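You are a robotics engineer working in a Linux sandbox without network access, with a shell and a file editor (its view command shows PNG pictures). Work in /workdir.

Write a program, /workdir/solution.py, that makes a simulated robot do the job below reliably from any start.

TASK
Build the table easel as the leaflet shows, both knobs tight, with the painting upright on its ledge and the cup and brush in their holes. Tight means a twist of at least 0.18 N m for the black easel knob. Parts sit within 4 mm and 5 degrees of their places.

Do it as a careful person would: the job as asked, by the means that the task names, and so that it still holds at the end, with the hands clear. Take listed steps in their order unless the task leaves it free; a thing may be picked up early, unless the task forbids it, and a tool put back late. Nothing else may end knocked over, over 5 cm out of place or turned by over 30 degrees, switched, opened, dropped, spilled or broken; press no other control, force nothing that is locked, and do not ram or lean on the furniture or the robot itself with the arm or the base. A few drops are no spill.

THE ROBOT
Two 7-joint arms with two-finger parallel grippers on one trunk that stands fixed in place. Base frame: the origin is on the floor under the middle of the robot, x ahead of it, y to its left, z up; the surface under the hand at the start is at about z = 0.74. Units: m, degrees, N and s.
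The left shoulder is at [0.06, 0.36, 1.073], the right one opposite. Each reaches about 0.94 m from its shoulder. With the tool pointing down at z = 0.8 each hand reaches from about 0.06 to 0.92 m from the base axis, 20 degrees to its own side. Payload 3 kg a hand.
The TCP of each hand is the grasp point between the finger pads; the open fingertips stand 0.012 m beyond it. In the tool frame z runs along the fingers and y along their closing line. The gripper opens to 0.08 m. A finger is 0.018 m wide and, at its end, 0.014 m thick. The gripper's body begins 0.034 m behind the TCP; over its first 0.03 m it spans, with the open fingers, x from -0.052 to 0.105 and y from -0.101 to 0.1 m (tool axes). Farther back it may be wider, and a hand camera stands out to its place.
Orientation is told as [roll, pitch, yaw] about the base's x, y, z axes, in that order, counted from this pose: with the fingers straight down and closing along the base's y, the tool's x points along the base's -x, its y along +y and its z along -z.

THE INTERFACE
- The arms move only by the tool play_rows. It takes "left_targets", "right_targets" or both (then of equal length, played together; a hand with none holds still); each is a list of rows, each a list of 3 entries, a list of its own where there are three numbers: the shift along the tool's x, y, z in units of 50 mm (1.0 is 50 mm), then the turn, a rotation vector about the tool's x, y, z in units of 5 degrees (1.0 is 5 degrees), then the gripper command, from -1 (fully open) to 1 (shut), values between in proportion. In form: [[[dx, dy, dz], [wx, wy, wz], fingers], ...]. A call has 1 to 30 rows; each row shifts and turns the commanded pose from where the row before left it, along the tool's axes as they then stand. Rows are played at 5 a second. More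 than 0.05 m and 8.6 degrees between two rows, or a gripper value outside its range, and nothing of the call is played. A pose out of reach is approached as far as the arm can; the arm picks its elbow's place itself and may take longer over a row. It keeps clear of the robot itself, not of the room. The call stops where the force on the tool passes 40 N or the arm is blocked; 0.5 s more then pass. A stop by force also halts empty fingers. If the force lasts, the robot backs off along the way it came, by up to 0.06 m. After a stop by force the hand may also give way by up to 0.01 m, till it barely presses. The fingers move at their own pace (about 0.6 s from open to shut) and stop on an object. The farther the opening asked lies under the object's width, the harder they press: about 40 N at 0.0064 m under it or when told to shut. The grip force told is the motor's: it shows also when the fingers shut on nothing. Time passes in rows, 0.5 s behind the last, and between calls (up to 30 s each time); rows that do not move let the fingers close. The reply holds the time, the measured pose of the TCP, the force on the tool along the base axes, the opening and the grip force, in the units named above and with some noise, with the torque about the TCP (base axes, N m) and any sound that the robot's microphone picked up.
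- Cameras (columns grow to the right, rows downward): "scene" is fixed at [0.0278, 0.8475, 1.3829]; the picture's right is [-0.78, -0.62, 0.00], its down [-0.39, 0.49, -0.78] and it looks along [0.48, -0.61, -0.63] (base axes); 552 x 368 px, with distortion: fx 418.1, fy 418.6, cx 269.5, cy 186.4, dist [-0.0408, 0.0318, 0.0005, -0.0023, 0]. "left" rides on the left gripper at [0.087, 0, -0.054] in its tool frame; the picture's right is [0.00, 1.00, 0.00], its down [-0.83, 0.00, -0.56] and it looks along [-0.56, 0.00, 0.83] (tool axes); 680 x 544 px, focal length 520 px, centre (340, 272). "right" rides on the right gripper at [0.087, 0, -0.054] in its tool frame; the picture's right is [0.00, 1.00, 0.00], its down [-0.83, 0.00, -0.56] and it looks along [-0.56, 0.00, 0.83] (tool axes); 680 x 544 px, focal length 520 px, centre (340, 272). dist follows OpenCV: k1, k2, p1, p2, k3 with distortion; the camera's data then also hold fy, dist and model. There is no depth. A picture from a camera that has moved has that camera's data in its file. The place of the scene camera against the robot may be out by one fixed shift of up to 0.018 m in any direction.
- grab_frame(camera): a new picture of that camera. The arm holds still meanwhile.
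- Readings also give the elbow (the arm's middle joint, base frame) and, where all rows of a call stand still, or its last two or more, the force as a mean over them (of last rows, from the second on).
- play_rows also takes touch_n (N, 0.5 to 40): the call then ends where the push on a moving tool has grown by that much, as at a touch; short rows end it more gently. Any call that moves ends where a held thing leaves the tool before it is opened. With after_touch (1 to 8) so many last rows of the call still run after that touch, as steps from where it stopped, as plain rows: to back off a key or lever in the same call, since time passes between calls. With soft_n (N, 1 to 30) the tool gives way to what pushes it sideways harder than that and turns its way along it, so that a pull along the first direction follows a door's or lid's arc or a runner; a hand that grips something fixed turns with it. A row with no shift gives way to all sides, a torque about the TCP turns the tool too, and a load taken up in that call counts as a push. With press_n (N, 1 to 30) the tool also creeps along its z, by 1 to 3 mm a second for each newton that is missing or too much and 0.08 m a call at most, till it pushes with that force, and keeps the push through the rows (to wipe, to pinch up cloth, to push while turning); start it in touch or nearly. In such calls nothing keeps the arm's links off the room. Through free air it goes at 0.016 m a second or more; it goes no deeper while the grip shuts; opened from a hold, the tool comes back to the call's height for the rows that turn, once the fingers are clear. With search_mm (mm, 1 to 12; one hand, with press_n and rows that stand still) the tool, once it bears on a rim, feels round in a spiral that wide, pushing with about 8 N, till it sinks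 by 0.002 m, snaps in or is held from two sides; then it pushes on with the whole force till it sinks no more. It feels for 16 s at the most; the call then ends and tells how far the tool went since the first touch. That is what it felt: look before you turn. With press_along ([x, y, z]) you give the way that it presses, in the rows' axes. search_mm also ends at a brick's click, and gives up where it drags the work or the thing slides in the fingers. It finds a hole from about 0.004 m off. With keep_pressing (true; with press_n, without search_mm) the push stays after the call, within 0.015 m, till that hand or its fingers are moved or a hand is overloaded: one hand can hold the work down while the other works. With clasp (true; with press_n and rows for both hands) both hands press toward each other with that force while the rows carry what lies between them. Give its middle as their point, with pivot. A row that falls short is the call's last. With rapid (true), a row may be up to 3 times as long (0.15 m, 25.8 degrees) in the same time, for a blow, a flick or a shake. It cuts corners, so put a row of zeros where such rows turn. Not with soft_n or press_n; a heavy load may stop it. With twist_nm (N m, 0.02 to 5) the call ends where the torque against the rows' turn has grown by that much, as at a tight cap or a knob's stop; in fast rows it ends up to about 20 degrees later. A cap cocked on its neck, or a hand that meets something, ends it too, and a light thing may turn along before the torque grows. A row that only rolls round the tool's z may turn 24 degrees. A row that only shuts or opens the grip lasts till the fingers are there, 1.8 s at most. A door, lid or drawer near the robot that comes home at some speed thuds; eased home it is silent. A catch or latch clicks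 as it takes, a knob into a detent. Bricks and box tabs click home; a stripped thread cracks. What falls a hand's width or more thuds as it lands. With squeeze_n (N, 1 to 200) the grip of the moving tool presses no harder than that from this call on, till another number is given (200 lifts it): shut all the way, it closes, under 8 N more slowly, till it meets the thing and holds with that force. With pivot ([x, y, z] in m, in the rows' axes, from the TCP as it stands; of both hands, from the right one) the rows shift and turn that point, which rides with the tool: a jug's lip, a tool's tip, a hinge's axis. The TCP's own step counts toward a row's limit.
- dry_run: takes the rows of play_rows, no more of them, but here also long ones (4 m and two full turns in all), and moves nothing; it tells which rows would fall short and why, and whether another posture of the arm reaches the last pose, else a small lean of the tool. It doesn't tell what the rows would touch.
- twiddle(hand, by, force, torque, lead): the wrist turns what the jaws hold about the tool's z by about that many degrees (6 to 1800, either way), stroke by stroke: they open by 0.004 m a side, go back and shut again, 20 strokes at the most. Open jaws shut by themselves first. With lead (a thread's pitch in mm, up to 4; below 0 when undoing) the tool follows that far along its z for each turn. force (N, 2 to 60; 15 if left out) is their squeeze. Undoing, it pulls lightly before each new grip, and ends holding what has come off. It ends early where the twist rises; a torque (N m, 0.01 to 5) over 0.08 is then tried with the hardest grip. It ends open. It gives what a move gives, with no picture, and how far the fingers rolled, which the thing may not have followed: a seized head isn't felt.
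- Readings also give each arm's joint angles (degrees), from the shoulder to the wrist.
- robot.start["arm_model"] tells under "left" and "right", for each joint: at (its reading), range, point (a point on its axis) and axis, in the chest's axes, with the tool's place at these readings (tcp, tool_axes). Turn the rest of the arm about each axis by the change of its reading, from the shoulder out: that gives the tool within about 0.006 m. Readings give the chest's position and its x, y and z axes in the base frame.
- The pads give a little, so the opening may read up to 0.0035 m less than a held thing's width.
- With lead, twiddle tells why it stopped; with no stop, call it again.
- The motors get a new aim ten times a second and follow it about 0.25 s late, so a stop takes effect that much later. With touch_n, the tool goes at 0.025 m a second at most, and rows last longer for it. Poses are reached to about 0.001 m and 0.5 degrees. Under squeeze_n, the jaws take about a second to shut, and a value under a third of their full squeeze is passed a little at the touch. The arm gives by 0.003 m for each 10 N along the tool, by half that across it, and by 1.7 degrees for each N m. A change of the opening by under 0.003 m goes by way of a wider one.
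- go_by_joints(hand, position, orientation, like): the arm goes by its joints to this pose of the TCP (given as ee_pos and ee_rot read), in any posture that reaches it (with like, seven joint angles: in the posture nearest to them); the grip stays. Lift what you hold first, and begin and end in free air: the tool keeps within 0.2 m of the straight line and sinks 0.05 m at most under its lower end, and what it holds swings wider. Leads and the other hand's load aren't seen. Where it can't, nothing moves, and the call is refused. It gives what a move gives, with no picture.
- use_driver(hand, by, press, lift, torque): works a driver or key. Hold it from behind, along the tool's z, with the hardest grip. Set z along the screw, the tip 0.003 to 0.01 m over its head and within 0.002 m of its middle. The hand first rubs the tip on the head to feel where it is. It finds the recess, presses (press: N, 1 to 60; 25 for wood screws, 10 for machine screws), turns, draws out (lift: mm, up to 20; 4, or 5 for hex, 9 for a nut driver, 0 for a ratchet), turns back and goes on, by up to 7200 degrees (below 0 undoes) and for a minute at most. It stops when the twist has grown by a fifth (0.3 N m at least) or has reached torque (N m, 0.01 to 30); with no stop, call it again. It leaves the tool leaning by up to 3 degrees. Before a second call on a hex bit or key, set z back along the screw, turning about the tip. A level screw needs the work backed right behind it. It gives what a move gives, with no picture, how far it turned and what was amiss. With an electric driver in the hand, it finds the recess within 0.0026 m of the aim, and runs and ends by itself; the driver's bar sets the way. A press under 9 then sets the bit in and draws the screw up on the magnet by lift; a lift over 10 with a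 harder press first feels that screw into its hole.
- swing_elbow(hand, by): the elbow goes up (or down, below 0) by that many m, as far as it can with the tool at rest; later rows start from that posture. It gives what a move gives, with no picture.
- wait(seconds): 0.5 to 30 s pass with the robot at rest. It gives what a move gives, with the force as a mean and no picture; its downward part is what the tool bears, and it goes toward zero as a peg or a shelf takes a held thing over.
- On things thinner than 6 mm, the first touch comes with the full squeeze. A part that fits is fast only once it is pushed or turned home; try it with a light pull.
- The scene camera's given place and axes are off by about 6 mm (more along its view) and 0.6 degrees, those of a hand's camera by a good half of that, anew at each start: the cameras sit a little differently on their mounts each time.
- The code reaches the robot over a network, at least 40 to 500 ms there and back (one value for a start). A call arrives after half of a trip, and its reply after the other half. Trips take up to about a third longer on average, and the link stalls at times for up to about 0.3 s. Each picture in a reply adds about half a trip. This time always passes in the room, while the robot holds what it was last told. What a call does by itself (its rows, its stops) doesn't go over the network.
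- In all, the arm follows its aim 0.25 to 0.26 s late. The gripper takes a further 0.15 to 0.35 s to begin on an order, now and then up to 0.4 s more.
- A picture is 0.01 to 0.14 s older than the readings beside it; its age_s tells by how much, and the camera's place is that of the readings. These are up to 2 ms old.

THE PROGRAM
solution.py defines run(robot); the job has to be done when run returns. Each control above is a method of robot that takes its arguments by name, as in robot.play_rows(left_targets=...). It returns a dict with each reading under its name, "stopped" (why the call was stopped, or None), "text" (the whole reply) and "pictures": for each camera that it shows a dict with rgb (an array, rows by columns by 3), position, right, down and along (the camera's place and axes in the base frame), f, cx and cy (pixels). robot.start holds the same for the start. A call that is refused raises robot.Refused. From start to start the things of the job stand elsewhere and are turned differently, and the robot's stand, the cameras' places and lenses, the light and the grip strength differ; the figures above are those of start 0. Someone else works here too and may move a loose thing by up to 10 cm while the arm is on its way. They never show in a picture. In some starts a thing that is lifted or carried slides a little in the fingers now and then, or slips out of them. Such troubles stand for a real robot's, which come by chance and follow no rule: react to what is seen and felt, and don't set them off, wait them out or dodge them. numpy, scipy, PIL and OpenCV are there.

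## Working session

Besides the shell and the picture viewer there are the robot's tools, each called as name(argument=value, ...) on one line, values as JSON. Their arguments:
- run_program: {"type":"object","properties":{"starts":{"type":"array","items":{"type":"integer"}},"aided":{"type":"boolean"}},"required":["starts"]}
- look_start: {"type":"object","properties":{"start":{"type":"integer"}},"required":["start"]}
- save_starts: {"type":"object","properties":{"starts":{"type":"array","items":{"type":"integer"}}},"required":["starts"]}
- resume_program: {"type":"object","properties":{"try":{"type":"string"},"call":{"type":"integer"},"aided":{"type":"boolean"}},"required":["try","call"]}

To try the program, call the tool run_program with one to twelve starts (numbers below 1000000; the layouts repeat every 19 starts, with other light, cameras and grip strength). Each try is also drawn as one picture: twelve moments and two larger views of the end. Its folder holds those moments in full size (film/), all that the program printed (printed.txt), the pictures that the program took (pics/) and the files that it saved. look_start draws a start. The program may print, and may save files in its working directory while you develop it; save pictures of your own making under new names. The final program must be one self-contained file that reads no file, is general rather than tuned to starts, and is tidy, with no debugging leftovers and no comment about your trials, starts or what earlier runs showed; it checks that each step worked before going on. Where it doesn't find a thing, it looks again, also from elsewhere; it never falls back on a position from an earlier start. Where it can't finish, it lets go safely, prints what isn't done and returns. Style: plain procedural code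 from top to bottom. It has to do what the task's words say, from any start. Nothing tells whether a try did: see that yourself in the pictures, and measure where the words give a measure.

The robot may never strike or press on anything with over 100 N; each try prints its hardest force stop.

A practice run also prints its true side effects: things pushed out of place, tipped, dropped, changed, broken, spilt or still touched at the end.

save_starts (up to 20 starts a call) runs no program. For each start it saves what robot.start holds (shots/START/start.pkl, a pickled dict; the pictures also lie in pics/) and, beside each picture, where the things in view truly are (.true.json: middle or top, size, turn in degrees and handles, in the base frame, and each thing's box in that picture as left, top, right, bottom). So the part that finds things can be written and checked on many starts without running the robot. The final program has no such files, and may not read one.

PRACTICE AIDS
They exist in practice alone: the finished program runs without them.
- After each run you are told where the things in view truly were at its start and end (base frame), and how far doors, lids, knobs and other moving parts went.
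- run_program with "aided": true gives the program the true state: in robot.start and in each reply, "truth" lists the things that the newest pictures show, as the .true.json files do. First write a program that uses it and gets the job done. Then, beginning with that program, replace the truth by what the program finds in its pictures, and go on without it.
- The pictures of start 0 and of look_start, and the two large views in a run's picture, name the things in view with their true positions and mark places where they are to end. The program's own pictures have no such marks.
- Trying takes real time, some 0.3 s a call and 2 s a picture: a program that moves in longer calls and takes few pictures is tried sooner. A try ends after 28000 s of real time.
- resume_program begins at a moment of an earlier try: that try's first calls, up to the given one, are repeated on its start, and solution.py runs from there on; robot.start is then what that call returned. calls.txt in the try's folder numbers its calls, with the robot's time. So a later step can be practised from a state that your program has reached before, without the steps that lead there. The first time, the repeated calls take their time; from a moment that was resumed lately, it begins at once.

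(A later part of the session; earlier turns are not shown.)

```bash
cd /workdir; for d in runs/04[5-9]_start* runs/050*; do [ -f $d/dev.txt ] && awk '/plan .* brush/{g=$0; sub(/.*\[/,"",g); sub(/\].*/,"",g); split(g,a," "); t=a[5]" "a[6]} /pushed/{p=$0} /TRUE brush/{ if(p!=""){sub(/.*pushed/,"",p); n=$0; sub(/.*placed/,"",n); sub(/yaw.*tilt/,"",n); sub(/base.*/,"",n); print n, "|", t, "|", p; p=""}}' $d/dev.txt; done | sed 's/  */ /g; s/ -\?0\. *\]/]/' | awk -F']' '{print substr($2,2,1) $0}' | sort | cut -c2-150; grep -A3 "play_rows" runs/050_start78/log.txt | sed -n '/^1236 /,/^1243 /p' | cut -c1-200 | head -30
```

```text
 [ 0.06 0.33] 0 | 0. 180. | 5 [-94.27 -63.71 6.14 -0.03 0.09 60.47] F [0.68 0.72 4.3 ] T [ 0.08 -0.04 0. ] w8.2 
 [ 0.24 0.02] 0 | 0. 0. | 5 [ -97.86 -64.18 5.25 -0.09 -0.05 -119.14] F [1. 0.01 6.2 ] T [ 0.04 -0.03 -0.01] w8.0 
 [ 0.61 -0.21] 0 | 0. 180. | 5 [-93.92 -63.98 6.1 -0. 0.23 60. ] F [-2.21 -0.32 5.9 ] T [-0.01 0.15 0. ] w8.1 
 [ 0.67 0.27] 0 | 45. 180. | 5 [-94.05 -60.04 6.2 -0.04 -0.58 59.46] F [-1.96 -1.18 5.5 ] T [-0.09 -0. -0.01] w8.6 
 [ 0.75 -0.75] 0 | 0. 0. | 5 [ -94.25 -64.91 5.03 0.14 -0.22 -104.94] F [-1.02 -0.47 -0.5 ] T [-0.02 0.13 0.02] w7.9 
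 [ 0.81 -1.22] 0 | 0. 180. | 5 [-96.94 -64.57 5.74 -0.05 -0.07 59.8 ] F [ 0.06 -0.36 6.5 ] T [ 0. -0.09 0.02] w8.2 
 [ 0.88 -1.37] 0 | 12. 180. | 5 [-93.73 -63.27 5.96 -0.04 -0.18 45. ] F [-1.4 0.52 5.6 ] T [-0.04 0.1 -0.01] w7.7 
 [ 0.9 -0.37] 0 | 0. 180. | 5 [-95.42 -65.34 5.12 0.15 0.63 59.74] F [-1.4 0.32 4.2 ] T [ 0. 0.15 -0.01] w8.0 
 [ 0.9 -0.37] 0 | 12. 180. | 5 [-92.96 -63.06 5.68 -0.3 -0.24 45.23] F [-0.79 0.41 1.3 ] T [ 0.16 0.1 -0.03] w7.9 
 [ 1. -1.] 0 | 0. 180. | 5 [-93.04 -64.32 6.03 -0.11 0.46 89.76] F [ 0.4 -0.6 4.6] T [-0.05 0.08 0.01] w8.0 
 [ 1.01 1.3] 0 | 0. 180. | 5 [-94.08 -63.88 5.54 0.18 0.08 90.49] F [ 0.39 -1.28 4.6 ] T [-0.09 -0.04 -0.01] w8.0 
 [ 1.12 -0.31] 0 | 0. 180. | 5 [-94.61 -63.79 5.46 -0.17 0.22 60.67] F [-0.45 1.29 5.3 ] T [0.13 0.05 0.02] w8.0 
 [ 1.23 -0.06] 0 | 12. 180. | 5 [-94.29 -61.55 6.26 -0.05 0.08 89.48] F [-0.81 -0.02 4.3 ] T [-0.05 0.08 0.02] w7.8 
 [ 1.55 -0.38] 0 | 0. 180. | 5 [-93.68 -62.38 5.53 0.09 -0.03 59.12] F [-1.99 -0.52 3.9 ] T [ 0.01 0.23 -0.01] w8.1 
 [ 1.62 -0.2] 0 | 0. 180. | 5 [-93.99 -64.13 5.68 -0.16 0.25 89.67] F [0.41 0.08 5.2 ] T [-0.07 0.07 -0.02] w7.9 
 [-0.04 -0.41] 0 | 12. 180. | 5 [-93.43 -62.28 5.01 -0.2 0.13 75.34] F [-0.09 -0.89 5.2 ] T [-0.06 0.13 0.03] w8.2 
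 [-0.09 0.65] 0 | 12. 0. | 5 [ -93.8 -62.48 4.74 0.25 0.47 -135.14] F [-1.59 0.92 2.4 ] T [ 0.05 0.13 -0.01] w7.9 
 [-0.09 1.48] 0 | 0. 180. | 5 [-94.69 -61.87 6.57 -0.07 -0.2 89.97] F [-0.39 0.97 4.4 ] T [ 0.01 0.03 -0.01] w7.9 
 [-0.11 1.18] 0 | 0. 0. | 5 [ -97.3 -62.18 4.97 -0.09 -0.03 -104.93] F [ 2.64 -0.26 5.4 ] T [-0.04 -0.22 -0.01] w8.0 
 [-0.11 1.18] 0 | 12. 0. | 5 [-93.01 -62.04 6.24 0.22 -0.11 -75.03] F [-2.01 -0.2 5. ] T [-0.08 0.16 0.01] w8.4 
 [-0.76 0.11] 0 | 0. 0. | 5 [ -95.92 -64.55 5.94 -0.19 -0.05 -104.46] F [-1.1 1.29 4.5 ] T [ 0.06 -0.01 -0. ] w8.0 
 [-0.76 0.11] 0 | 0. 180. | 5 [-96.88 -62.47 5.08 -0.21 0.22 45.43] F [-0.44 -1.57 5.3 ] T [-0.15 0. 0.03] w8.2 
 [-0.8 -0.68] 0 | 12. 0. | 5 [-97.64 -62.6 5.52 -0.17 0.08 -75.23] F [1.93 1.27 6.1 ] T [ 0.07 -0.21 -0.02] w8.2 
 [-0.92 0.16] 0 | 55. 0. | 5 [ -95.37 -64.28 6.36 0.53 0.02 -179.71] F [ 0.29 1.33 -0.1 ] T [ 0.06 -0.04 0.03] w8.9 
 [-1.01 -0.38] 0 | 0. 0. | 5 [ -98.31 -61.16 6.45 -0.14 0.14 -104.85] F [ 1.27 -0.68 4.4 ] T [-0.07 -0.14 0.01] w8.3 
 [-1.08 1.4] 0 | 0. 180. | 5 [-96.67 -63.38 5.73 0.04 0.1 60.49] F [-0.65 -0.57 5.1 ] T [-0.1 0.05 0.01] w8.1 
 [-1.25 -0.68] 0 | 0. 180. | 5 [-97.38 -63.76 5.72 0.14 0.48 60.24] F [-1.03 -1.17 5.6 ] T [-0.06 0.02 -0.02] w8.0 
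 [ 0.24 -3.83] 2 | 0. 0. | 5 [-96.92 -64.45 5.69 0.12 -0.15 -89.68] F [ 0.71 -0. 4.7 ] T [-0.02 -0.16 -0.01] w8.3 
 [ 1.89 3.21] 2 | 0. 0. | 5 [-94.42 -65.86 6.32 0.08 -0.45 -90.71] F [-0.34 -0.99 5. ] T [-0.09 0.11 -0.02] w8.2 
 [-0.9 -2.16] 2 | 0. 0. | 5 [-96.35 -64.86 4.84 0.06 -0.37 -89.92] F [ 1.5 -0.83 4. ] T [-0.06 -0.12 -0. ] w8.2 
 [ 2.07 -3.43] 3 | 12. 0. | 5 [-93.89 -62.67 4.71 0.31 -0.1 -74.62] F [-2.01 -0.61 4.8 ] T [-0.06 0.18 0. ] w7.9 
 [-1.02 -2.88] 3 | 0. 180. | 5 [-96.29 -63.37 5.01 0.17 0.26 89.98] F [1.26 0.7 4.9 ] T [ 0.06 -0.1 0.01] w7.9 
 [-1.19 -4.87] 3 | 0. 180. | 5 [-97.92 -64.39 4.11 0.47 0.27 60.49] F [ 1.22 -1.01 4.9 ] T [-0.08 -0.14 0.01] w7.9 
 [-1.58 -4.46] 3 | 0. 180. | 5 [-98.94 -64.39 6.2 0.08 0.34 60.17] F [0.35 0.54 4.6 ] T [-0.08 -0.02 -0.03] w8.2 
 [-1.63 3.79] 3 | 45. 0. | 5 [ -94.89 -58.83 7.3 0.06 0.36 -104.56] F [ 0.84 -0.29 4.5 ] T [-0.04 -0.07 0.01] w8.8 
 [-2.02 -2.79] 3 | 0. 180. | 5 [-98.21 -62.02 6.01 0.08 0.15 90.03] F [ 1.48 -1.52 4.6 ] T [-0.05 -0.16 -0.01] w7.9 
 [ 1.58 3.92] 4 | -65. 180. | 5 [ -93.49 -57.57 4.75 0.05 0.15 -120.08] F [-0.95 -0.41 3.8 ] T [ 0.08 -0.04 -0.03] w8.5 
 [-5.89 -1.03] 4 | 0. 180. | 5 [-94.3 -62.64 4.61 -0.02 -0.03 59.47] F [-0.87 -1.58 4.9 ] T [-0.09 0.16 0.03] w7.8 
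 [ 3.42 -4.23] 5 | 0. 0. | 5 [ -96.7 -63.46 4.92 -0.17 -0.4 -134.69] F [-0.38 -0.24 4.3 ] T [-0.03 0.05 0. ] w7.9 
 [-4.33 4.12] 5 | -45. 180. | 5 [-97.64 -60.64 4.9 -0.01 0.11 -59.81] F [0.57 0.45 6.3 ] T [ 0.09 0.04 -0.03] w8.3 
1236 play_rows {'left_targets': 25} -> None
    left [ 339.9  679.8 1200.1] [0.0, 0.1, 0.1] F[0.5, 1.0, 0.0] T[-0.02, -0.02, 0.0] w16.0 g0 q[-26.3, -25.9, -18.3, 124.6, -8.1, 80.3, -41.3]
1237 play_rows {'right_targets': 4} -> None
    right [397.3  64.2 894.8] [8.9, -2.4, 54.8] F[-0.5, 0.1, -0.2] T[0.01, -0.04, 0.03] w7.8 g45 q[5.4, 19.2, 43.9, 130.1, -7.2, 34.8, -1.6]
1238 play_rows {'right_targets': 2} -> None
    right [392.8  69.1 890.9] [8.8, -2.4, 54.8] F[-0.5, 0.6, 0.7] T[-0.01, 0.0, -0.01] w7.8 g45 q[6.6, 19.9, 43.4, 129.9, -8.0, 34.3, -0.3]
1239 play_rows {'right_targets': 12, 'touch_n': 1.5} -> stopped in row 7 (right hand): the force on the tool changed by as much as was asked; the commanded pose now lies on the row's line, as far alon
    right [392.9  69.4 887.4] [8.8, -2.4, 54.8] F[1.4, 0.4, 0.4] T[-0.01, 0.01, 0.02] w7.8 g45 q[6.9, 20.4, 43.0, 129.9, -8.4, 33.9, -0.1]
1240 play_rows {'right_targets': 8, 'press_n': 2, 'press_along': [0.04180409930957618, -0.16323072388519672, 0.9857018555632477]} -> None
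    right [395.7  65.  885.6] [9.2, -2.2, 54.8] F[-2.7, 0.4, 0.6] T[0.07, 0.2, 0.02] w7.8 g46 q[6.2, 20.5, 43.1, 130.1, -8.0, 33.9, -1.1]
1241 play_rows {'right_targets': 11, 'press_n': 2, 'press_along': [0.03838780908751993, -0.15976334189213678, 0.986408663131522], 'soft_n': 2} -> None
    right [382.6  80.8 879.6] [-0.2, 0.2, 54.6] F[-1.6, -0.6, -0.3] T[-0.01, 0.17, 0.01] w7.8 g45 q[17.3, 20.7, 36.1, 127.3, -20.2, 37.6, 13.3]
1242 play_rows {'right_targets': 10, 'press_n': 5, 'press_along': [-0.003465099461802232, 0.002882058169301786, 0.9999898433616349], 'soft_n': 2} -> None
    right [382.4  81.3 868.9] [-0.3, 0.1, 54.6] F[-1.0, -1.5, 4.9] T[-0.08, 0.17, 0.03] w7.8 g45 q[18.2, 22.1, 35.0, 127.3, -21.8, 36.5, 14.4]
1243 play_rows {'right_targets': 1} -> None
```

```bash
cd /workdir; for d in runs/04[5-9]_start* runs/050*; do [ -f $d/dev.txt ] && grep -A1 "TRUE brush" $d/dev.txt | grep -v "^--" | paste - - | sed 's/.*placed//; s/yaw.*tilt//; s/base err.*seat/ seat/; s/  */ /g'; done | awk -F']' '{print substr($2,2,1) $0}' | sort | cut -c2-120 | awk '{print}' | head -70; grep -n "passed its limit" runs/050_start78/log.txt | cut -c1-200; grep -c "passed its limit" runs/050_start78/texts.txt; grep -B1 -i "limit at" runs/050_start78/texts.txt | cut -c1-200
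```

```text
 [ 0.06 0.33 -0. ] 0 seat 1.1 mm 0.5 deg 0.81 0.80 [ 0.33 -0.75 0. -0.45 0.24 -0. ]
 [ 0.24 0.02 -0. ] 0 seat 1.4 mm 0.2 deg 0.82 0.82 [ 0.36 -0.22 -1.02 -0.1 -0.19 0. ]
 [ 0.61 -0.21 -0. ] 0 seat 0.8 mm 0.2 deg 0.75 0.74 [-1.74 -1.12 -0.01 0.23 -0.07 -0. ]
 [ 0.67 0.27 -0. ] 0 seat 0.4 mm 0.6 deg 0.75 0.76 [-1.68 0.14 0.03 0.23 0.51 0. ]
 [ 0.75 -0.75 -0. ] 0 seat 3.0 mm 0.7 deg 0.77 0.78 [ 0.22 2.3 -2.37 0.2 -0.72 -0. ]
 [ 0.81 -1.22 -0. ] 0 seat 1.1 mm 0.3 deg 0.82 0.81 [-0.82 -0.86 0. -0.29 -0.02 0. ]
 [ 0.88 -1.37 -0. ] 0 seat 1.0 mm 0.5 deg 0.74 0.74 [-1.06 -1.45 -0. -0.45 -0.1 -0. ]
 [ 0.9 -0.37 -0. ] 0 seat 1.1 mm 0.4 deg 0.67 0.69 [-2.19 -0.46 -0.96 -0.38 -0.11 -0. ]
 [ 0.9 -0.37 -0. ] 0 seat 1.6 mm 0.3 deg 0.74 0.75 [-0.83 -0.44 -1.34 -0.27 -0.18 0. ]
 [ 1. -1. -0.] 0 seat 2.2 mm 0.3 deg 0.76 0.76 [-1.15 -1.49 0. 0.28 0.19 -0. ]
 [ 1.01 1.3 -0. ] 0 seat 0.8 mm 0.1 deg 0.76 0.74 [-1.94 1.72 -0.61 0.07 0.06 0. ]
 [ 1.12 -0.31 -0. ] 0 seat 1.4 mm 0.0 deg 0.79 0.80 [-1.65 -2.13 -0. 0.02 0. 0. ]
 [ 1.23 -0.06 -0. ] 0 seat 1.3 mm 0.5 deg 0.88 0.88 [-0.19 -0.55 -0.01 0.4 -0.29 -0. ]
 [ 1.55 -0.38 0. ] 0 seat 1.5 mm 1.1 deg 0.72 0.74 [-0.81 -1.37 -0.8 -0.86 -0.76 0. ]
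 [ 1.62 -0.2 -0. ] 0 seat 1.5 mm 0.3 deg 0.82 0.81 [-1.84 -1.78 -0. 0.24 0.06 0. ]
 [-0.04 -0.41 -0. ] 0 seat 1.5 mm 0.7 deg 0.83 0.83 [-0.65 -1.34 -1.29 -0.47 0.45 -0. ]
 [-0.09 0.65 -0. ] 0 seat 2.6 mm 1.4 deg 0.72 0.69 [-0.95 1.9 -0.64 1.38 0.22 0. ]
 [-0.09 1.48 -0. ] 0 seat 2.2 mm 0.4 deg 0.86 0.86 [-0.59 -1.03 -0.01 0.33 -0.15 -0. ]
 [-0.11 1.18 -0. ] 0 seat 1.0 mm 0.4 deg 0.71 0.70 [-0.03 0.35 0. 0.1 -0.33 -0. ]
 [-0.11 1.18 -0. ] 0 seat 2.5 mm 0.8 deg 0.77 0.76 [ 1.15 -0.15 -1.62 0.69 -0.33 -0. ]
 [-0.76 0.11 -0. ] 0 seat 3.3 mm 0.3 deg 0.72 0.72 [ 0.25 0.18 -2.16 0.31 -0.06 0. ]
 [-0.76 0.11 0. ] 0 seat 1.6 mm 0.7 deg 0.85 0.84 [0.74 0.98 0.01 0.72 0.02 0. ]
 [-0.8 -0.68 -0. ] 0 seat 1.7 mm 0.3 deg 0.73 0.73 [-0.16 -0.28 -0. 0.17 -0.23 -0. ]
 [-0.92 0.16 -0. ] 0 seat 2.7 mm 0.7 deg 0.75 0.75 [ 0.26 1.71 -1.18 0.34 0.58 0. ]
 [-1.01 -0.38 -0. ] 0 seat 1.3 mm 0.2 deg 0.87 0.87 [ 0.34 -1.65 -0. 0.01 0.15 0. ]
 [-1.08 1.4 0. ] 0 seat 1.1 mm 0.1 deg 0.80 0.80 [-0.51 0.8 -0. -0.02 -0.1 0. ]
 [-1.25 -0.68 -0. ] 0 seat 1.1 mm 0.1 deg 0.83 0.82 [-1.93 0.45 -0.01 -0.05 -0.1 -0. ]
 [ 0.24 -3.83 -0. ] 2 seat 3.6 mm 2.6 deg 0.81 0.80 [-0.08 -0.15 0. -0.41 2.53 -0.01]
 [ 1.89 3.21 -0. ] 2 seat 3.0 mm 2.7 deg 0.78 0.75 [ 0.33 -1.5 0.04 -0.99 -2.51 0.02]
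 [-0.9 -2.16 -0. ] 2 seat 2.8 mm 1.2 deg 0.74 0.73 [ 0. -0.51 -0.83 -0.15 1.17 -0. ]
 [ 2.07 -3.43 -0. ] 3 seat 5.3 mm 3.0 deg 0.75 0.75 [ 0.75 -0.79 -2.12 0.34 2.95 0.01]
 [ 2.07 -3.43 -0. ] 3 seat 5.8 mm 3.2 deg 0.74 0.73 [ 0.96 -0.65 -1.55 0.04 3.19 0. ]
 [-1.02 -2.88 -0. ] 3 seat 4.3 mm 2.5 deg 0.78 0.78 [ 1.5 1.73 -1.48 -0.49 -2.44 0.01]
 [-1.19 -4.87 -0. ] 3 seat 6.5 mm 3.3 deg 0.57 0.68 [-0.71 -0.14 -1.46 0.89 -3.14 -0.04]
 [-1.19 -4.87 -0. ] 3 seat 6.5 mm 3.6 deg 0.77 0.77 [-1.71 1.51 -2.13 0.96 -3.52 -0.05]
 [-1.58 -4.46 -0. ] 3 seat 5.3 mm 3.3 deg 0.77 0.77 [-0.67 1.17 -0.02 0.82 -3.21 -0.02]
 [-1.58 -4.46 -0. ] 3 seat 5.6 mm 3.2 deg 0.85 0.87 [-1.42 1.24 0.13 0.61 -3.17 -0.02]
 [-1.63 3.79 0. ] 3 seat 2.5 mm 2.9 deg 0.71 0.72 [ 1.94 0.65 -0.78 0.38 -2.83 -0.01]
 [-2.02 -2.79 -0. ] 3 seat 4.1 mm 2.7 deg 0.76 0.78 [ 1. 1.32 -0.51 -0.7 -2.57 0.02]
 [ 1.58 3.92 -0. ] 4 seat 4.4 mm 3.9 deg 0.71 0.72 [ 1.74 -1.14 -1.92 0.39 -3.87 -0.01]
 [-5.89 -1.03 0. ] 4 seat 5.8 mm 3.6 deg 0.82 0.80 [-0.52 -0.16 -1.58 -2.84 -2.26 0.05]
 [-5.89 -1.03 0. ] 4 seat 6.0 mm 4.1 deg 0.81 0.81 [ 0.01 -0.55 -1.6 -3.15 -2.64 0.07]
 [ 3.42 -4.23 0. ] 5 seat 5.8 mm 5.7 deg 0.63 0.76 [ 1.48 -2.58 -0.87 -5.65 0.2 -0.03]
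 [ 3.42 -4.23 0. ] 5 seat 6.8 mm 5.6 deg 0.78 0.76 [ 0.53 -1.96 -1.12 -5.59 0.2 -0.01]
 [-4.33 4.12 0. ] 5 seat 4.9 mm 3.8 deg 0.79 0.80 [ 0.29 0.77 -1.51 0.37 -3.81 -0.01]
108:73 play_rows {'right_targets': 10, 'touch_n': 28} -> stopped in row 7 (right hand): the force on the tool passed its limit at 40 N (the readings are from after the stop); the commanded pose is now
145:96 play_rows {'right_targets': 10, 'touch_n': 28} -> stopped in row 7 (right hand): the force on the tool passed its limit at 40 N (the readings are from after the stop); the commanded pose is now
186:121 play_rows {'right_targets': 10, 'touch_n': 28} -> stopped in row 9 (right hand): the force on the tool passed its limit at 40 N (the readings are from after the stop); the commanded pose is no
3
stops so far: 1, the hardest at 40 N
stopped in row 7 (right hand): the force on the tool passed its limit at 40 N (the readings are from after the stop); the commanded pose is now the measured one
--
stops so far: 2, the hardest at 40 N
stopped in row 7 (right hand): the force on the tool passed its limit at 40 N (the readings are from after the stop); the commanded pose is now the measured one
--
stops so far: 3, the hardest at 40 N
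stopped in row 9 (right hand): the force on the tool passed its limit at 40 N (the readings are from after the stop); the commanded pose is now the measured one
```

```bash
cd /workdir; sed -n '/^1003 /,/^1010 /p' runs/050_start83/log.txt | cut -c1-190; awk '/== call/{c=$3} c>900&&c<1008' runs/050_start83/dev.txt | grep -v "anchor\|  view" | cut -c1-150 | tail -32; echo; n=$(grep -A1 "fell short" runs/050_start76/dev.txt | tail -1 | awk '{print $3}'); sed -n "/^$((n-3)) /,/^$((n+1)) /p" runs/050_start76/log.txt | cut -c1-220; grep -A3 "^## $n$" runs/050_start76/texts.txt | cut -c1-400
```

```text
1003 play_rows {'right_targets': 9, 'touch_n': 5} -> None
    right [ 542.5 -280.8  767.8] [0.4, -0.2, 179.9] F[0.5, 0.5, -0.4] T[0.02, 0.0, 0.0] w51.5 g0 q[-9.8, 27.6, 15.5, 136.3, -24.1, 18.8, -152.9]
1004 play_rows {'right_targets': 17, 'touch_n': 3} -> stopped in row 17 (right hand): the force on the tool changed by as much as was asked; the commanded pose now lies on the row's line, as
    right [ 542.8 -280.7  758.6] [0.4, -0.2, 180.0] F[-0.5, -0.4, 0.7] T[0.01, 0.02, -0.04] w51.5 g0 q[-9.1, 29.2, 14.6, 135.7, -25.1, 17.7, -152.2]
1005 play_rows {'right_targets': 1} -> None
    right [ 543.4 -281.4  759.3] [0.4, -0.2, 179.9] F[-0.2, 0.0, 0.6] T[0.01, -0.02, 0.03] w51.5 g0 q[-9.2, 29.0, 14.7, 135.7, -25.0, 17.9, -152.3]
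1006 play_rows {'right_targets': 1} -> None
    right [ 543.8 -282.4  760.4] [0.4, -0.2, 179.9] F[0.5, 0.2, -0.5] T[0.02, 0.04, -0.02] w51.5 g0 q[-9.4, 28.9, 14.8, 135.7, -24.9, 18.1, -152.5]
1007 play_rows {'right_targets': 1} -> stopped in row 1 (right hand): the force on the tool passed its limit at 40 N (the readings are from after the stop); the commanded pose is now the mea
    right [ 543.7 -282.2  762.1] [0.6, -0.1, 179.9] F[-0.9, 0.0, -0.8] T[-0.04, -0.04, 0.02] w26.2 g32 q[-9.2, 28.6, 14.7, 135.8, -25.0, 18.2, -152.3]
1008 play_rows {'right_targets': 6} -> None
    right [ 545.3 -282.9  802.2] [0.5, 0.2, 179.9] F[0.3, -0.6, -0.2] T[0.01, 0.0, 0.02] w25.9 g32 q[-13.2, 22.4, 19.4, 137.7, -21.0, 22.3, -155.5]
1009 dry right every row is in reach
1010 play_rows {'right_targets': 20} -> None
== call 927 done slat high t=1471 cpu=151 real=2376 rss=247
    look_at rail 0.97 [-0.16  0.6  -1.18  0.62 -1.56 -0.69]
  plan 2.7 rail right [ 62.    0.   15.5 180.   15.    0. ]  drop 0
    last look 0.91 [ 0.33 -0.18  0.31]
    pick rail width 27.4 [ 0.05  0.55 -0.12  0.01  0.04 -0.15] dz -0.5 1.0 0.0
    ERR rail placed [ 1.6  0.  -1.1] [-2.2 -1.1 -0.5] [ 1.2 -0.9  0.5]
    refit upright left 0.94 [-1.03  0.01  0.    0.14 -0.41 -0.1 ]
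    refit upright right 0.95 [-1.52 -0.71 -0.01  0.05  0.29  0.32]
    load rail 0.97 [-3.81  1.31 -1.92 -0.9   1.82  0.83] 260 242 261 94
    ERR rail placed [-0.5 -1.  -0.3] [-1.5 -1.1 -0.5] [ 1.5 -1.6  0.5]
    hop [0. 0.] [ -2.69  22.55 220.92  -0.01  -2.3    0.12] F [ 0.57 -0.35 -0.3 ] T [ 0.01 -0.03  0.01] w27.4 
    drawn [  9.94  22.63 221.4   -0.01  -2.4    0.52] F [-0.96  0.48 -0.4 ] T [-0.01 -0.01  0.02] w27.4 STOP
    hop [0. 0.] [  7.86  22.8  213.7   -0.01  -2.4    0.62] F [-0.71 -0.04 -0.5 ] T [ 0.01 -0.05 -0.02] w27.4 
    slide [ -0.86  21.89 208.61  -0.34  -0.11   0.1 ] F [ 0.17 -0.42 -0.1 ] T [-0.01  0.    0.02] w27.4 
    home [ -0.02  22.12 204.69  -0.33  -0.21   0.1 ] F [0.22 0.18 1.2 ] T [-0.02 -0.03 -0.  ] w27.4 STOP
    TRUE rail placed [-0.07  0.09 -0.  ] yaw -180.0 tilt 0 base err [-0.23 -1.18  0.13]
    seat 0.5 mm 1.0 deg 0.92 0.93 [-0.28  0.59 -0.4   0.51  0.89  0.06]
== call 991 done rail placed t=1554 cpu=158 real=2520 rss=247
    look_at knob 1 0.89 [-0.12 -0.97 -0.53 -0.   -1.89 -0.01]
  plan 4.2 knob 1 right [  0.   0.  15. 180.   0.   0.] relay drop 0
    last look 0.90 [0.27 0.31 0.38]
    pick knob 1 width 26.2 [ 0.    0.05 -1.5  -0.25  0.08  0.03] dz -0.5 2.0 0.0
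    put_down knob 1 [ 0.73  0.76 -7.6  -0.1  -0.38  0.03]

855 play_rows {'left_targets': 1} -> None
    left [422.6 180.7 795.8] [0.0, 0.2, 150.2] F[0.2, 1.1, -1.3] T[0.0, -0.02, -0.01] w51.2 g0 q[-119.6, -16.3, 152.5, 152.7, 31.0, 14.6, -206.1]
856 grab_frame {'camera': 'left'} -> None
857 play_rows {'left_targets': 9, 'touch_n': 5} -> None
    left [422.  179.5 763.5] [-0.5, 0.2, 150.2] F[0.4, -0.1, 0.6] T[-0.03, 0.03, 0.03] w51.2 g0 q[-128.9, -22.0, 163.3, 150.7, 35.5, 9.8, -209.4]
858 play_rows {'left_targets': 21, 'touch_n': 3} -> None
    left [422.9 178.5 760.3] [-0.6, -0.3, 150.2] F[0.0, -0.2, -0.7] T[0.0, 0.02, 0.01] w51.2 g0 q[-128.8, -22.8, 163.3, 150.1, 35.4, 10.2, -209.2]
859 play_rows {'left_targets': 1} -> None
## 858
clock: 1545.9
left_ee_pos: [0.4229, 0.1785, 0.7603]
left_ee_rot: [-0.6, -0.3, 150.2]
```

```bash
cd /workdir; grep -h -A1 "  push \|pushed  F" runs/050_start*/dev.txt | grep "push" | cut -c1-140; sed -n '/^70 /,/^76 /p' runs/050_start78/log.txt | cut -c1-170; grep -v "view\|swing\|RESYNC" runs/050_start78/dev.txt | sed -n 4,24p | cut -c1-150; cat runs/050_start78/survey.txt | cut -c1-80
```

```text
  push left [-8.48 23.52 -0.  ] []
    pushed  F [8.4  0.08 2.3 ] T [-0.08  0.    0.18] w80.0 
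  push right [29.87 -2.8   0.  ] []
    pushed  F [-1.72  0.14  0.8 ] T [0.01 0.01 0.08] w80.0 STOP
  push right [29.88 -2.71  0.  ] []
    pushed  F [ 0.42 -0.16  0.3 ] T [-0.01 -0.01  0.01] w80.0 STOP
  push right [29.88 -2.66  0.  ] []
    pushed  F [-0.91  0.12 -0.7 ] T [-0.01 -0.02 -0.01] w80.0 STOP
  push left [-64.81   4.94  -0.  ] ['knob 1', 'knob 2']
    pushed  F [0.19 9.03 4.6 ] T [-0.   -0.02  0.03] w79.9 
  push left [-63.2   15.19  -0.  ] []
    pushed  F [ 2.14  8.73 -1.  ] T [-0.03  0.01 -0.08] w80.2 
  push right [29.88  2.72  0.  ] []
    pushed  F [-7.2   0.35  2.1 ] T [ 0.01  0.02 -0.  ] w79.9 
  push left [-36.8   15.69   0.  ] []
    pushed  F [0.83 9.38 1.8 ] T [ 0.02  0.08 -0.18] w79.9 
  push right [-31.53  15.2    0.  ] []
    pushed  F [2.15 8.21 1.7 ] T [ 0.01  0.01 -0.08] w79.7 
  push left [-40.39  19.85  -0.  ] []
    pushed  F [-8.62  1.23  1.9 ] T [-0.06  0.01 -0.16] w80.0 
  push left [-64.83   4.71   0.  ] []
    pushed  F [-0.94  7.81  3.  ] T [ 0.   -0.06  0.06] w79.8 
  push left [-44.02  23.71  -0.  ] []
    pushed  F [-8.38  2.07  2.  ] T [ 0.   -0.   -0.08] w80.0 
70 play_rows {'right_targets': 1} -> None
    right [316.6 150.5 806.5] [-0.1, -0.2, 174.8] F[-0.9, 0.2, 0.5] T[0.02, 0.01, 0.0] w80.0 g0 q[44.0, 30.6, 18.3, 121.5, -18.0, 30.4, -99.2]
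71 play_rows {'right_targets': 1} -> None
    right [316.7 148.6 805.7] [-0.1, -0.2, 174.8] F[1.0, 0.4, -0.2] T[0.02, -0.02, 0.01] w80.0 g0 q[43.9, 30.6, 18.2, 121.9, -18.1, 30.1, -99.2]
72 play_rows {'right_targets': 11, 'touch_n': 5} -> None
    right [317.2 148.6 765.6] [0.0, -0.2, 174.7] F[0.5, -0.3, -1.1] T[-0.01, -0.01, -0.04] w80.0 g0 q[45.6, 36.0, 15.9, 120.2, -20.8, 26.4, -97.3]
73 play_rows {'right_targets': 10, 'touch_n': 28} -> stopped in row 7 (right hand): the force on the tool passed its limit at 40 N (the readings are from after the stop);
    right [331.9 147.4 767.1] [0.0, -0.2, 174.8] F[-1.7, 0.3, 0.8] T[0.01, 0.01, 0.08] w80.0 g0 q[44.2, 36.4, 16.1, 119.1, -20.8, 27.2, -98.9]
74 play_rows {'right_targets': 3} -> None
    right [325.  148.4 766.1] [-0.1, -0.2, 174.8] F[-0.1, -0.4, 0.0] T[0.02, 0.01, -0.01] w80.0 g0 q[44.8, 36.3, 16.1, 119.5, -20.9, 26.8, -98.0]
75 play_rows {'right_targets': 6} -> None
    right [325.5 147.7 816.4] [-0.1, -0.2, 174.8] F[-0.7, 0.3, 0.0] T[0.0, 0.04, 0.01] w80.0 g0 q[41.9, 29.7, 19.6, 121.4, -18.2, 31.7, -100.0]
76 dry right every row is in reach
== call 63 survey t=105 cpu=21 real=188 rss=217
  push right [29.87 -2.8   0.  ] []
    pushed  F [-1.72  0.14  0.8 ] T [0.01 0.01 0.08] w80.0 STOP
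    anchor 17 0.97 0.99 [-0.35  0.2   0.17] [-0.09 -0.28 -0.44  0.03 -0.    0.  ]
    anchor 18 0.97 0.98 [-0.35  0.2   0.17] [ 0.04  0.3  -0.06 -0.1  -0.18 -0.04]
    anchor 19 0.97 0.95 [-0.35  0.2   0.17] [ 0.04 -0.18 -0.33  0.04 -0.4   0.03]
  push right [29.88 -2.71  0.  ] []
    pushed  F [ 0.42 -0.16  0.3 ] T [-0.01 -0.01  0.01] w80.0 STOP
    anchor 20 0.97 0.98 [-0.2   1.24  0.09] [ 0.19 -0.76 -0.36  0.03 -0.02  0.03]
    anchor 21 0.97 0.98 [-0.2   1.24  0.09] [-0.14 -0.29  0.05 -0.09 -0.18 -0.05]
    anchor 22 0.97 0.95 [-0.2   1.24  0.09] [-0.11  0.82 -0.56  0.18 -0.38  0.01]
  push right [29.88 -2.66  0.  ] []
    pushed  F [-0.91  0.12 -0.7 ] T [-0.01 -0.02 -0.01] w80.0 STOP
    anchor 23 0.98 0.97 [-0.05  0.19  0.29] [-0.07 -0.07 -0.45  0.05 -0.01 -0.01]
    anchor 24 0.98 0.99 [-0.05  0.19  0.29] [ 0.05  0.03 -0.21 -0.07 -0.21 -0.07]
    anchor 25 0.98 0.96 [-0.05  0.19  0.29] [ 0.1  -0.1  -0.53  0.05 -0.38  0.07]
== call 134 done base t=248 cpu=38 real=403 rss=217
    look_at upright 2 0.99 [-0.03  0.07 -0.99  0.5  -0.39  0.09]
  plan 8.2 upright 2 left [  8.   0. 178. 180.  60.   0.] relay drop 0
    last look 0.94 [ 0.37  0.1  -0.05]
    pick upright 2 width 23.6 [ 0.61  0.27 -0.11  0.22  0.04  0.08] dz 0.7 5.5 0.0
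base [451.68 136.44 740.     0.    -0.01  -5.35]
small_tray [ 434.89 -159.08  740.2     0.03    0.03  -89.87]
long_tray [424.67 441.24 740.53   0.03   0.12 -89.93]
leaflet [ 672.83  133.14  746.49   -1.38    0.07 -104.82]
ledge [ 424.52  411.15  752.76   -0.76    0.01 -179.93]
rail [342.39 335.77 751.57   0.3    1.38 166.56]
upright 1 [319.4  500.63 762.56  87.23 -89.48  92.8 ]
upright 2 [319.44 552.67 762.98 130.22 -89.76  49.78]
slat 1 [ 475.12 -114.76  745.75   -0.56   -0.07   89.95]
slat 2 [ 519.97 -113.38  745.62   -0.27   -0.12   90.03]
slat 3 [ 429.93 -113.76  746.01   -0.49    0.13   89.94]
painting [ 569.5  -113.13  745.84   -0.2     0.21  -89.85]
brace 1 [ 432.27 -273.81  760.56    0.09   -0.1   -90.23]
brace 2 [ 432.18 -228.97  760.63    0.14   -0.18  -89.83]
peg 1 [374.29 -74.08 753.41 179.65  89.88  89.9 ]
peg 2 [ 374.1  -154.01  753.55   -0.47   89.98   86.78]
brush [ 559.9  -258.74  746.02   -0.11   -0.01   -0.  ]
cup [ 595.42 -333.65  740.24   -0.05   -0.26   -0.  ]
knob 1 [292.62 132.18 740.36  -1.1    1.63  -0.02]
knob 2 [486.44  -5.15 743.64 -22.     1.25  -0.47]
```

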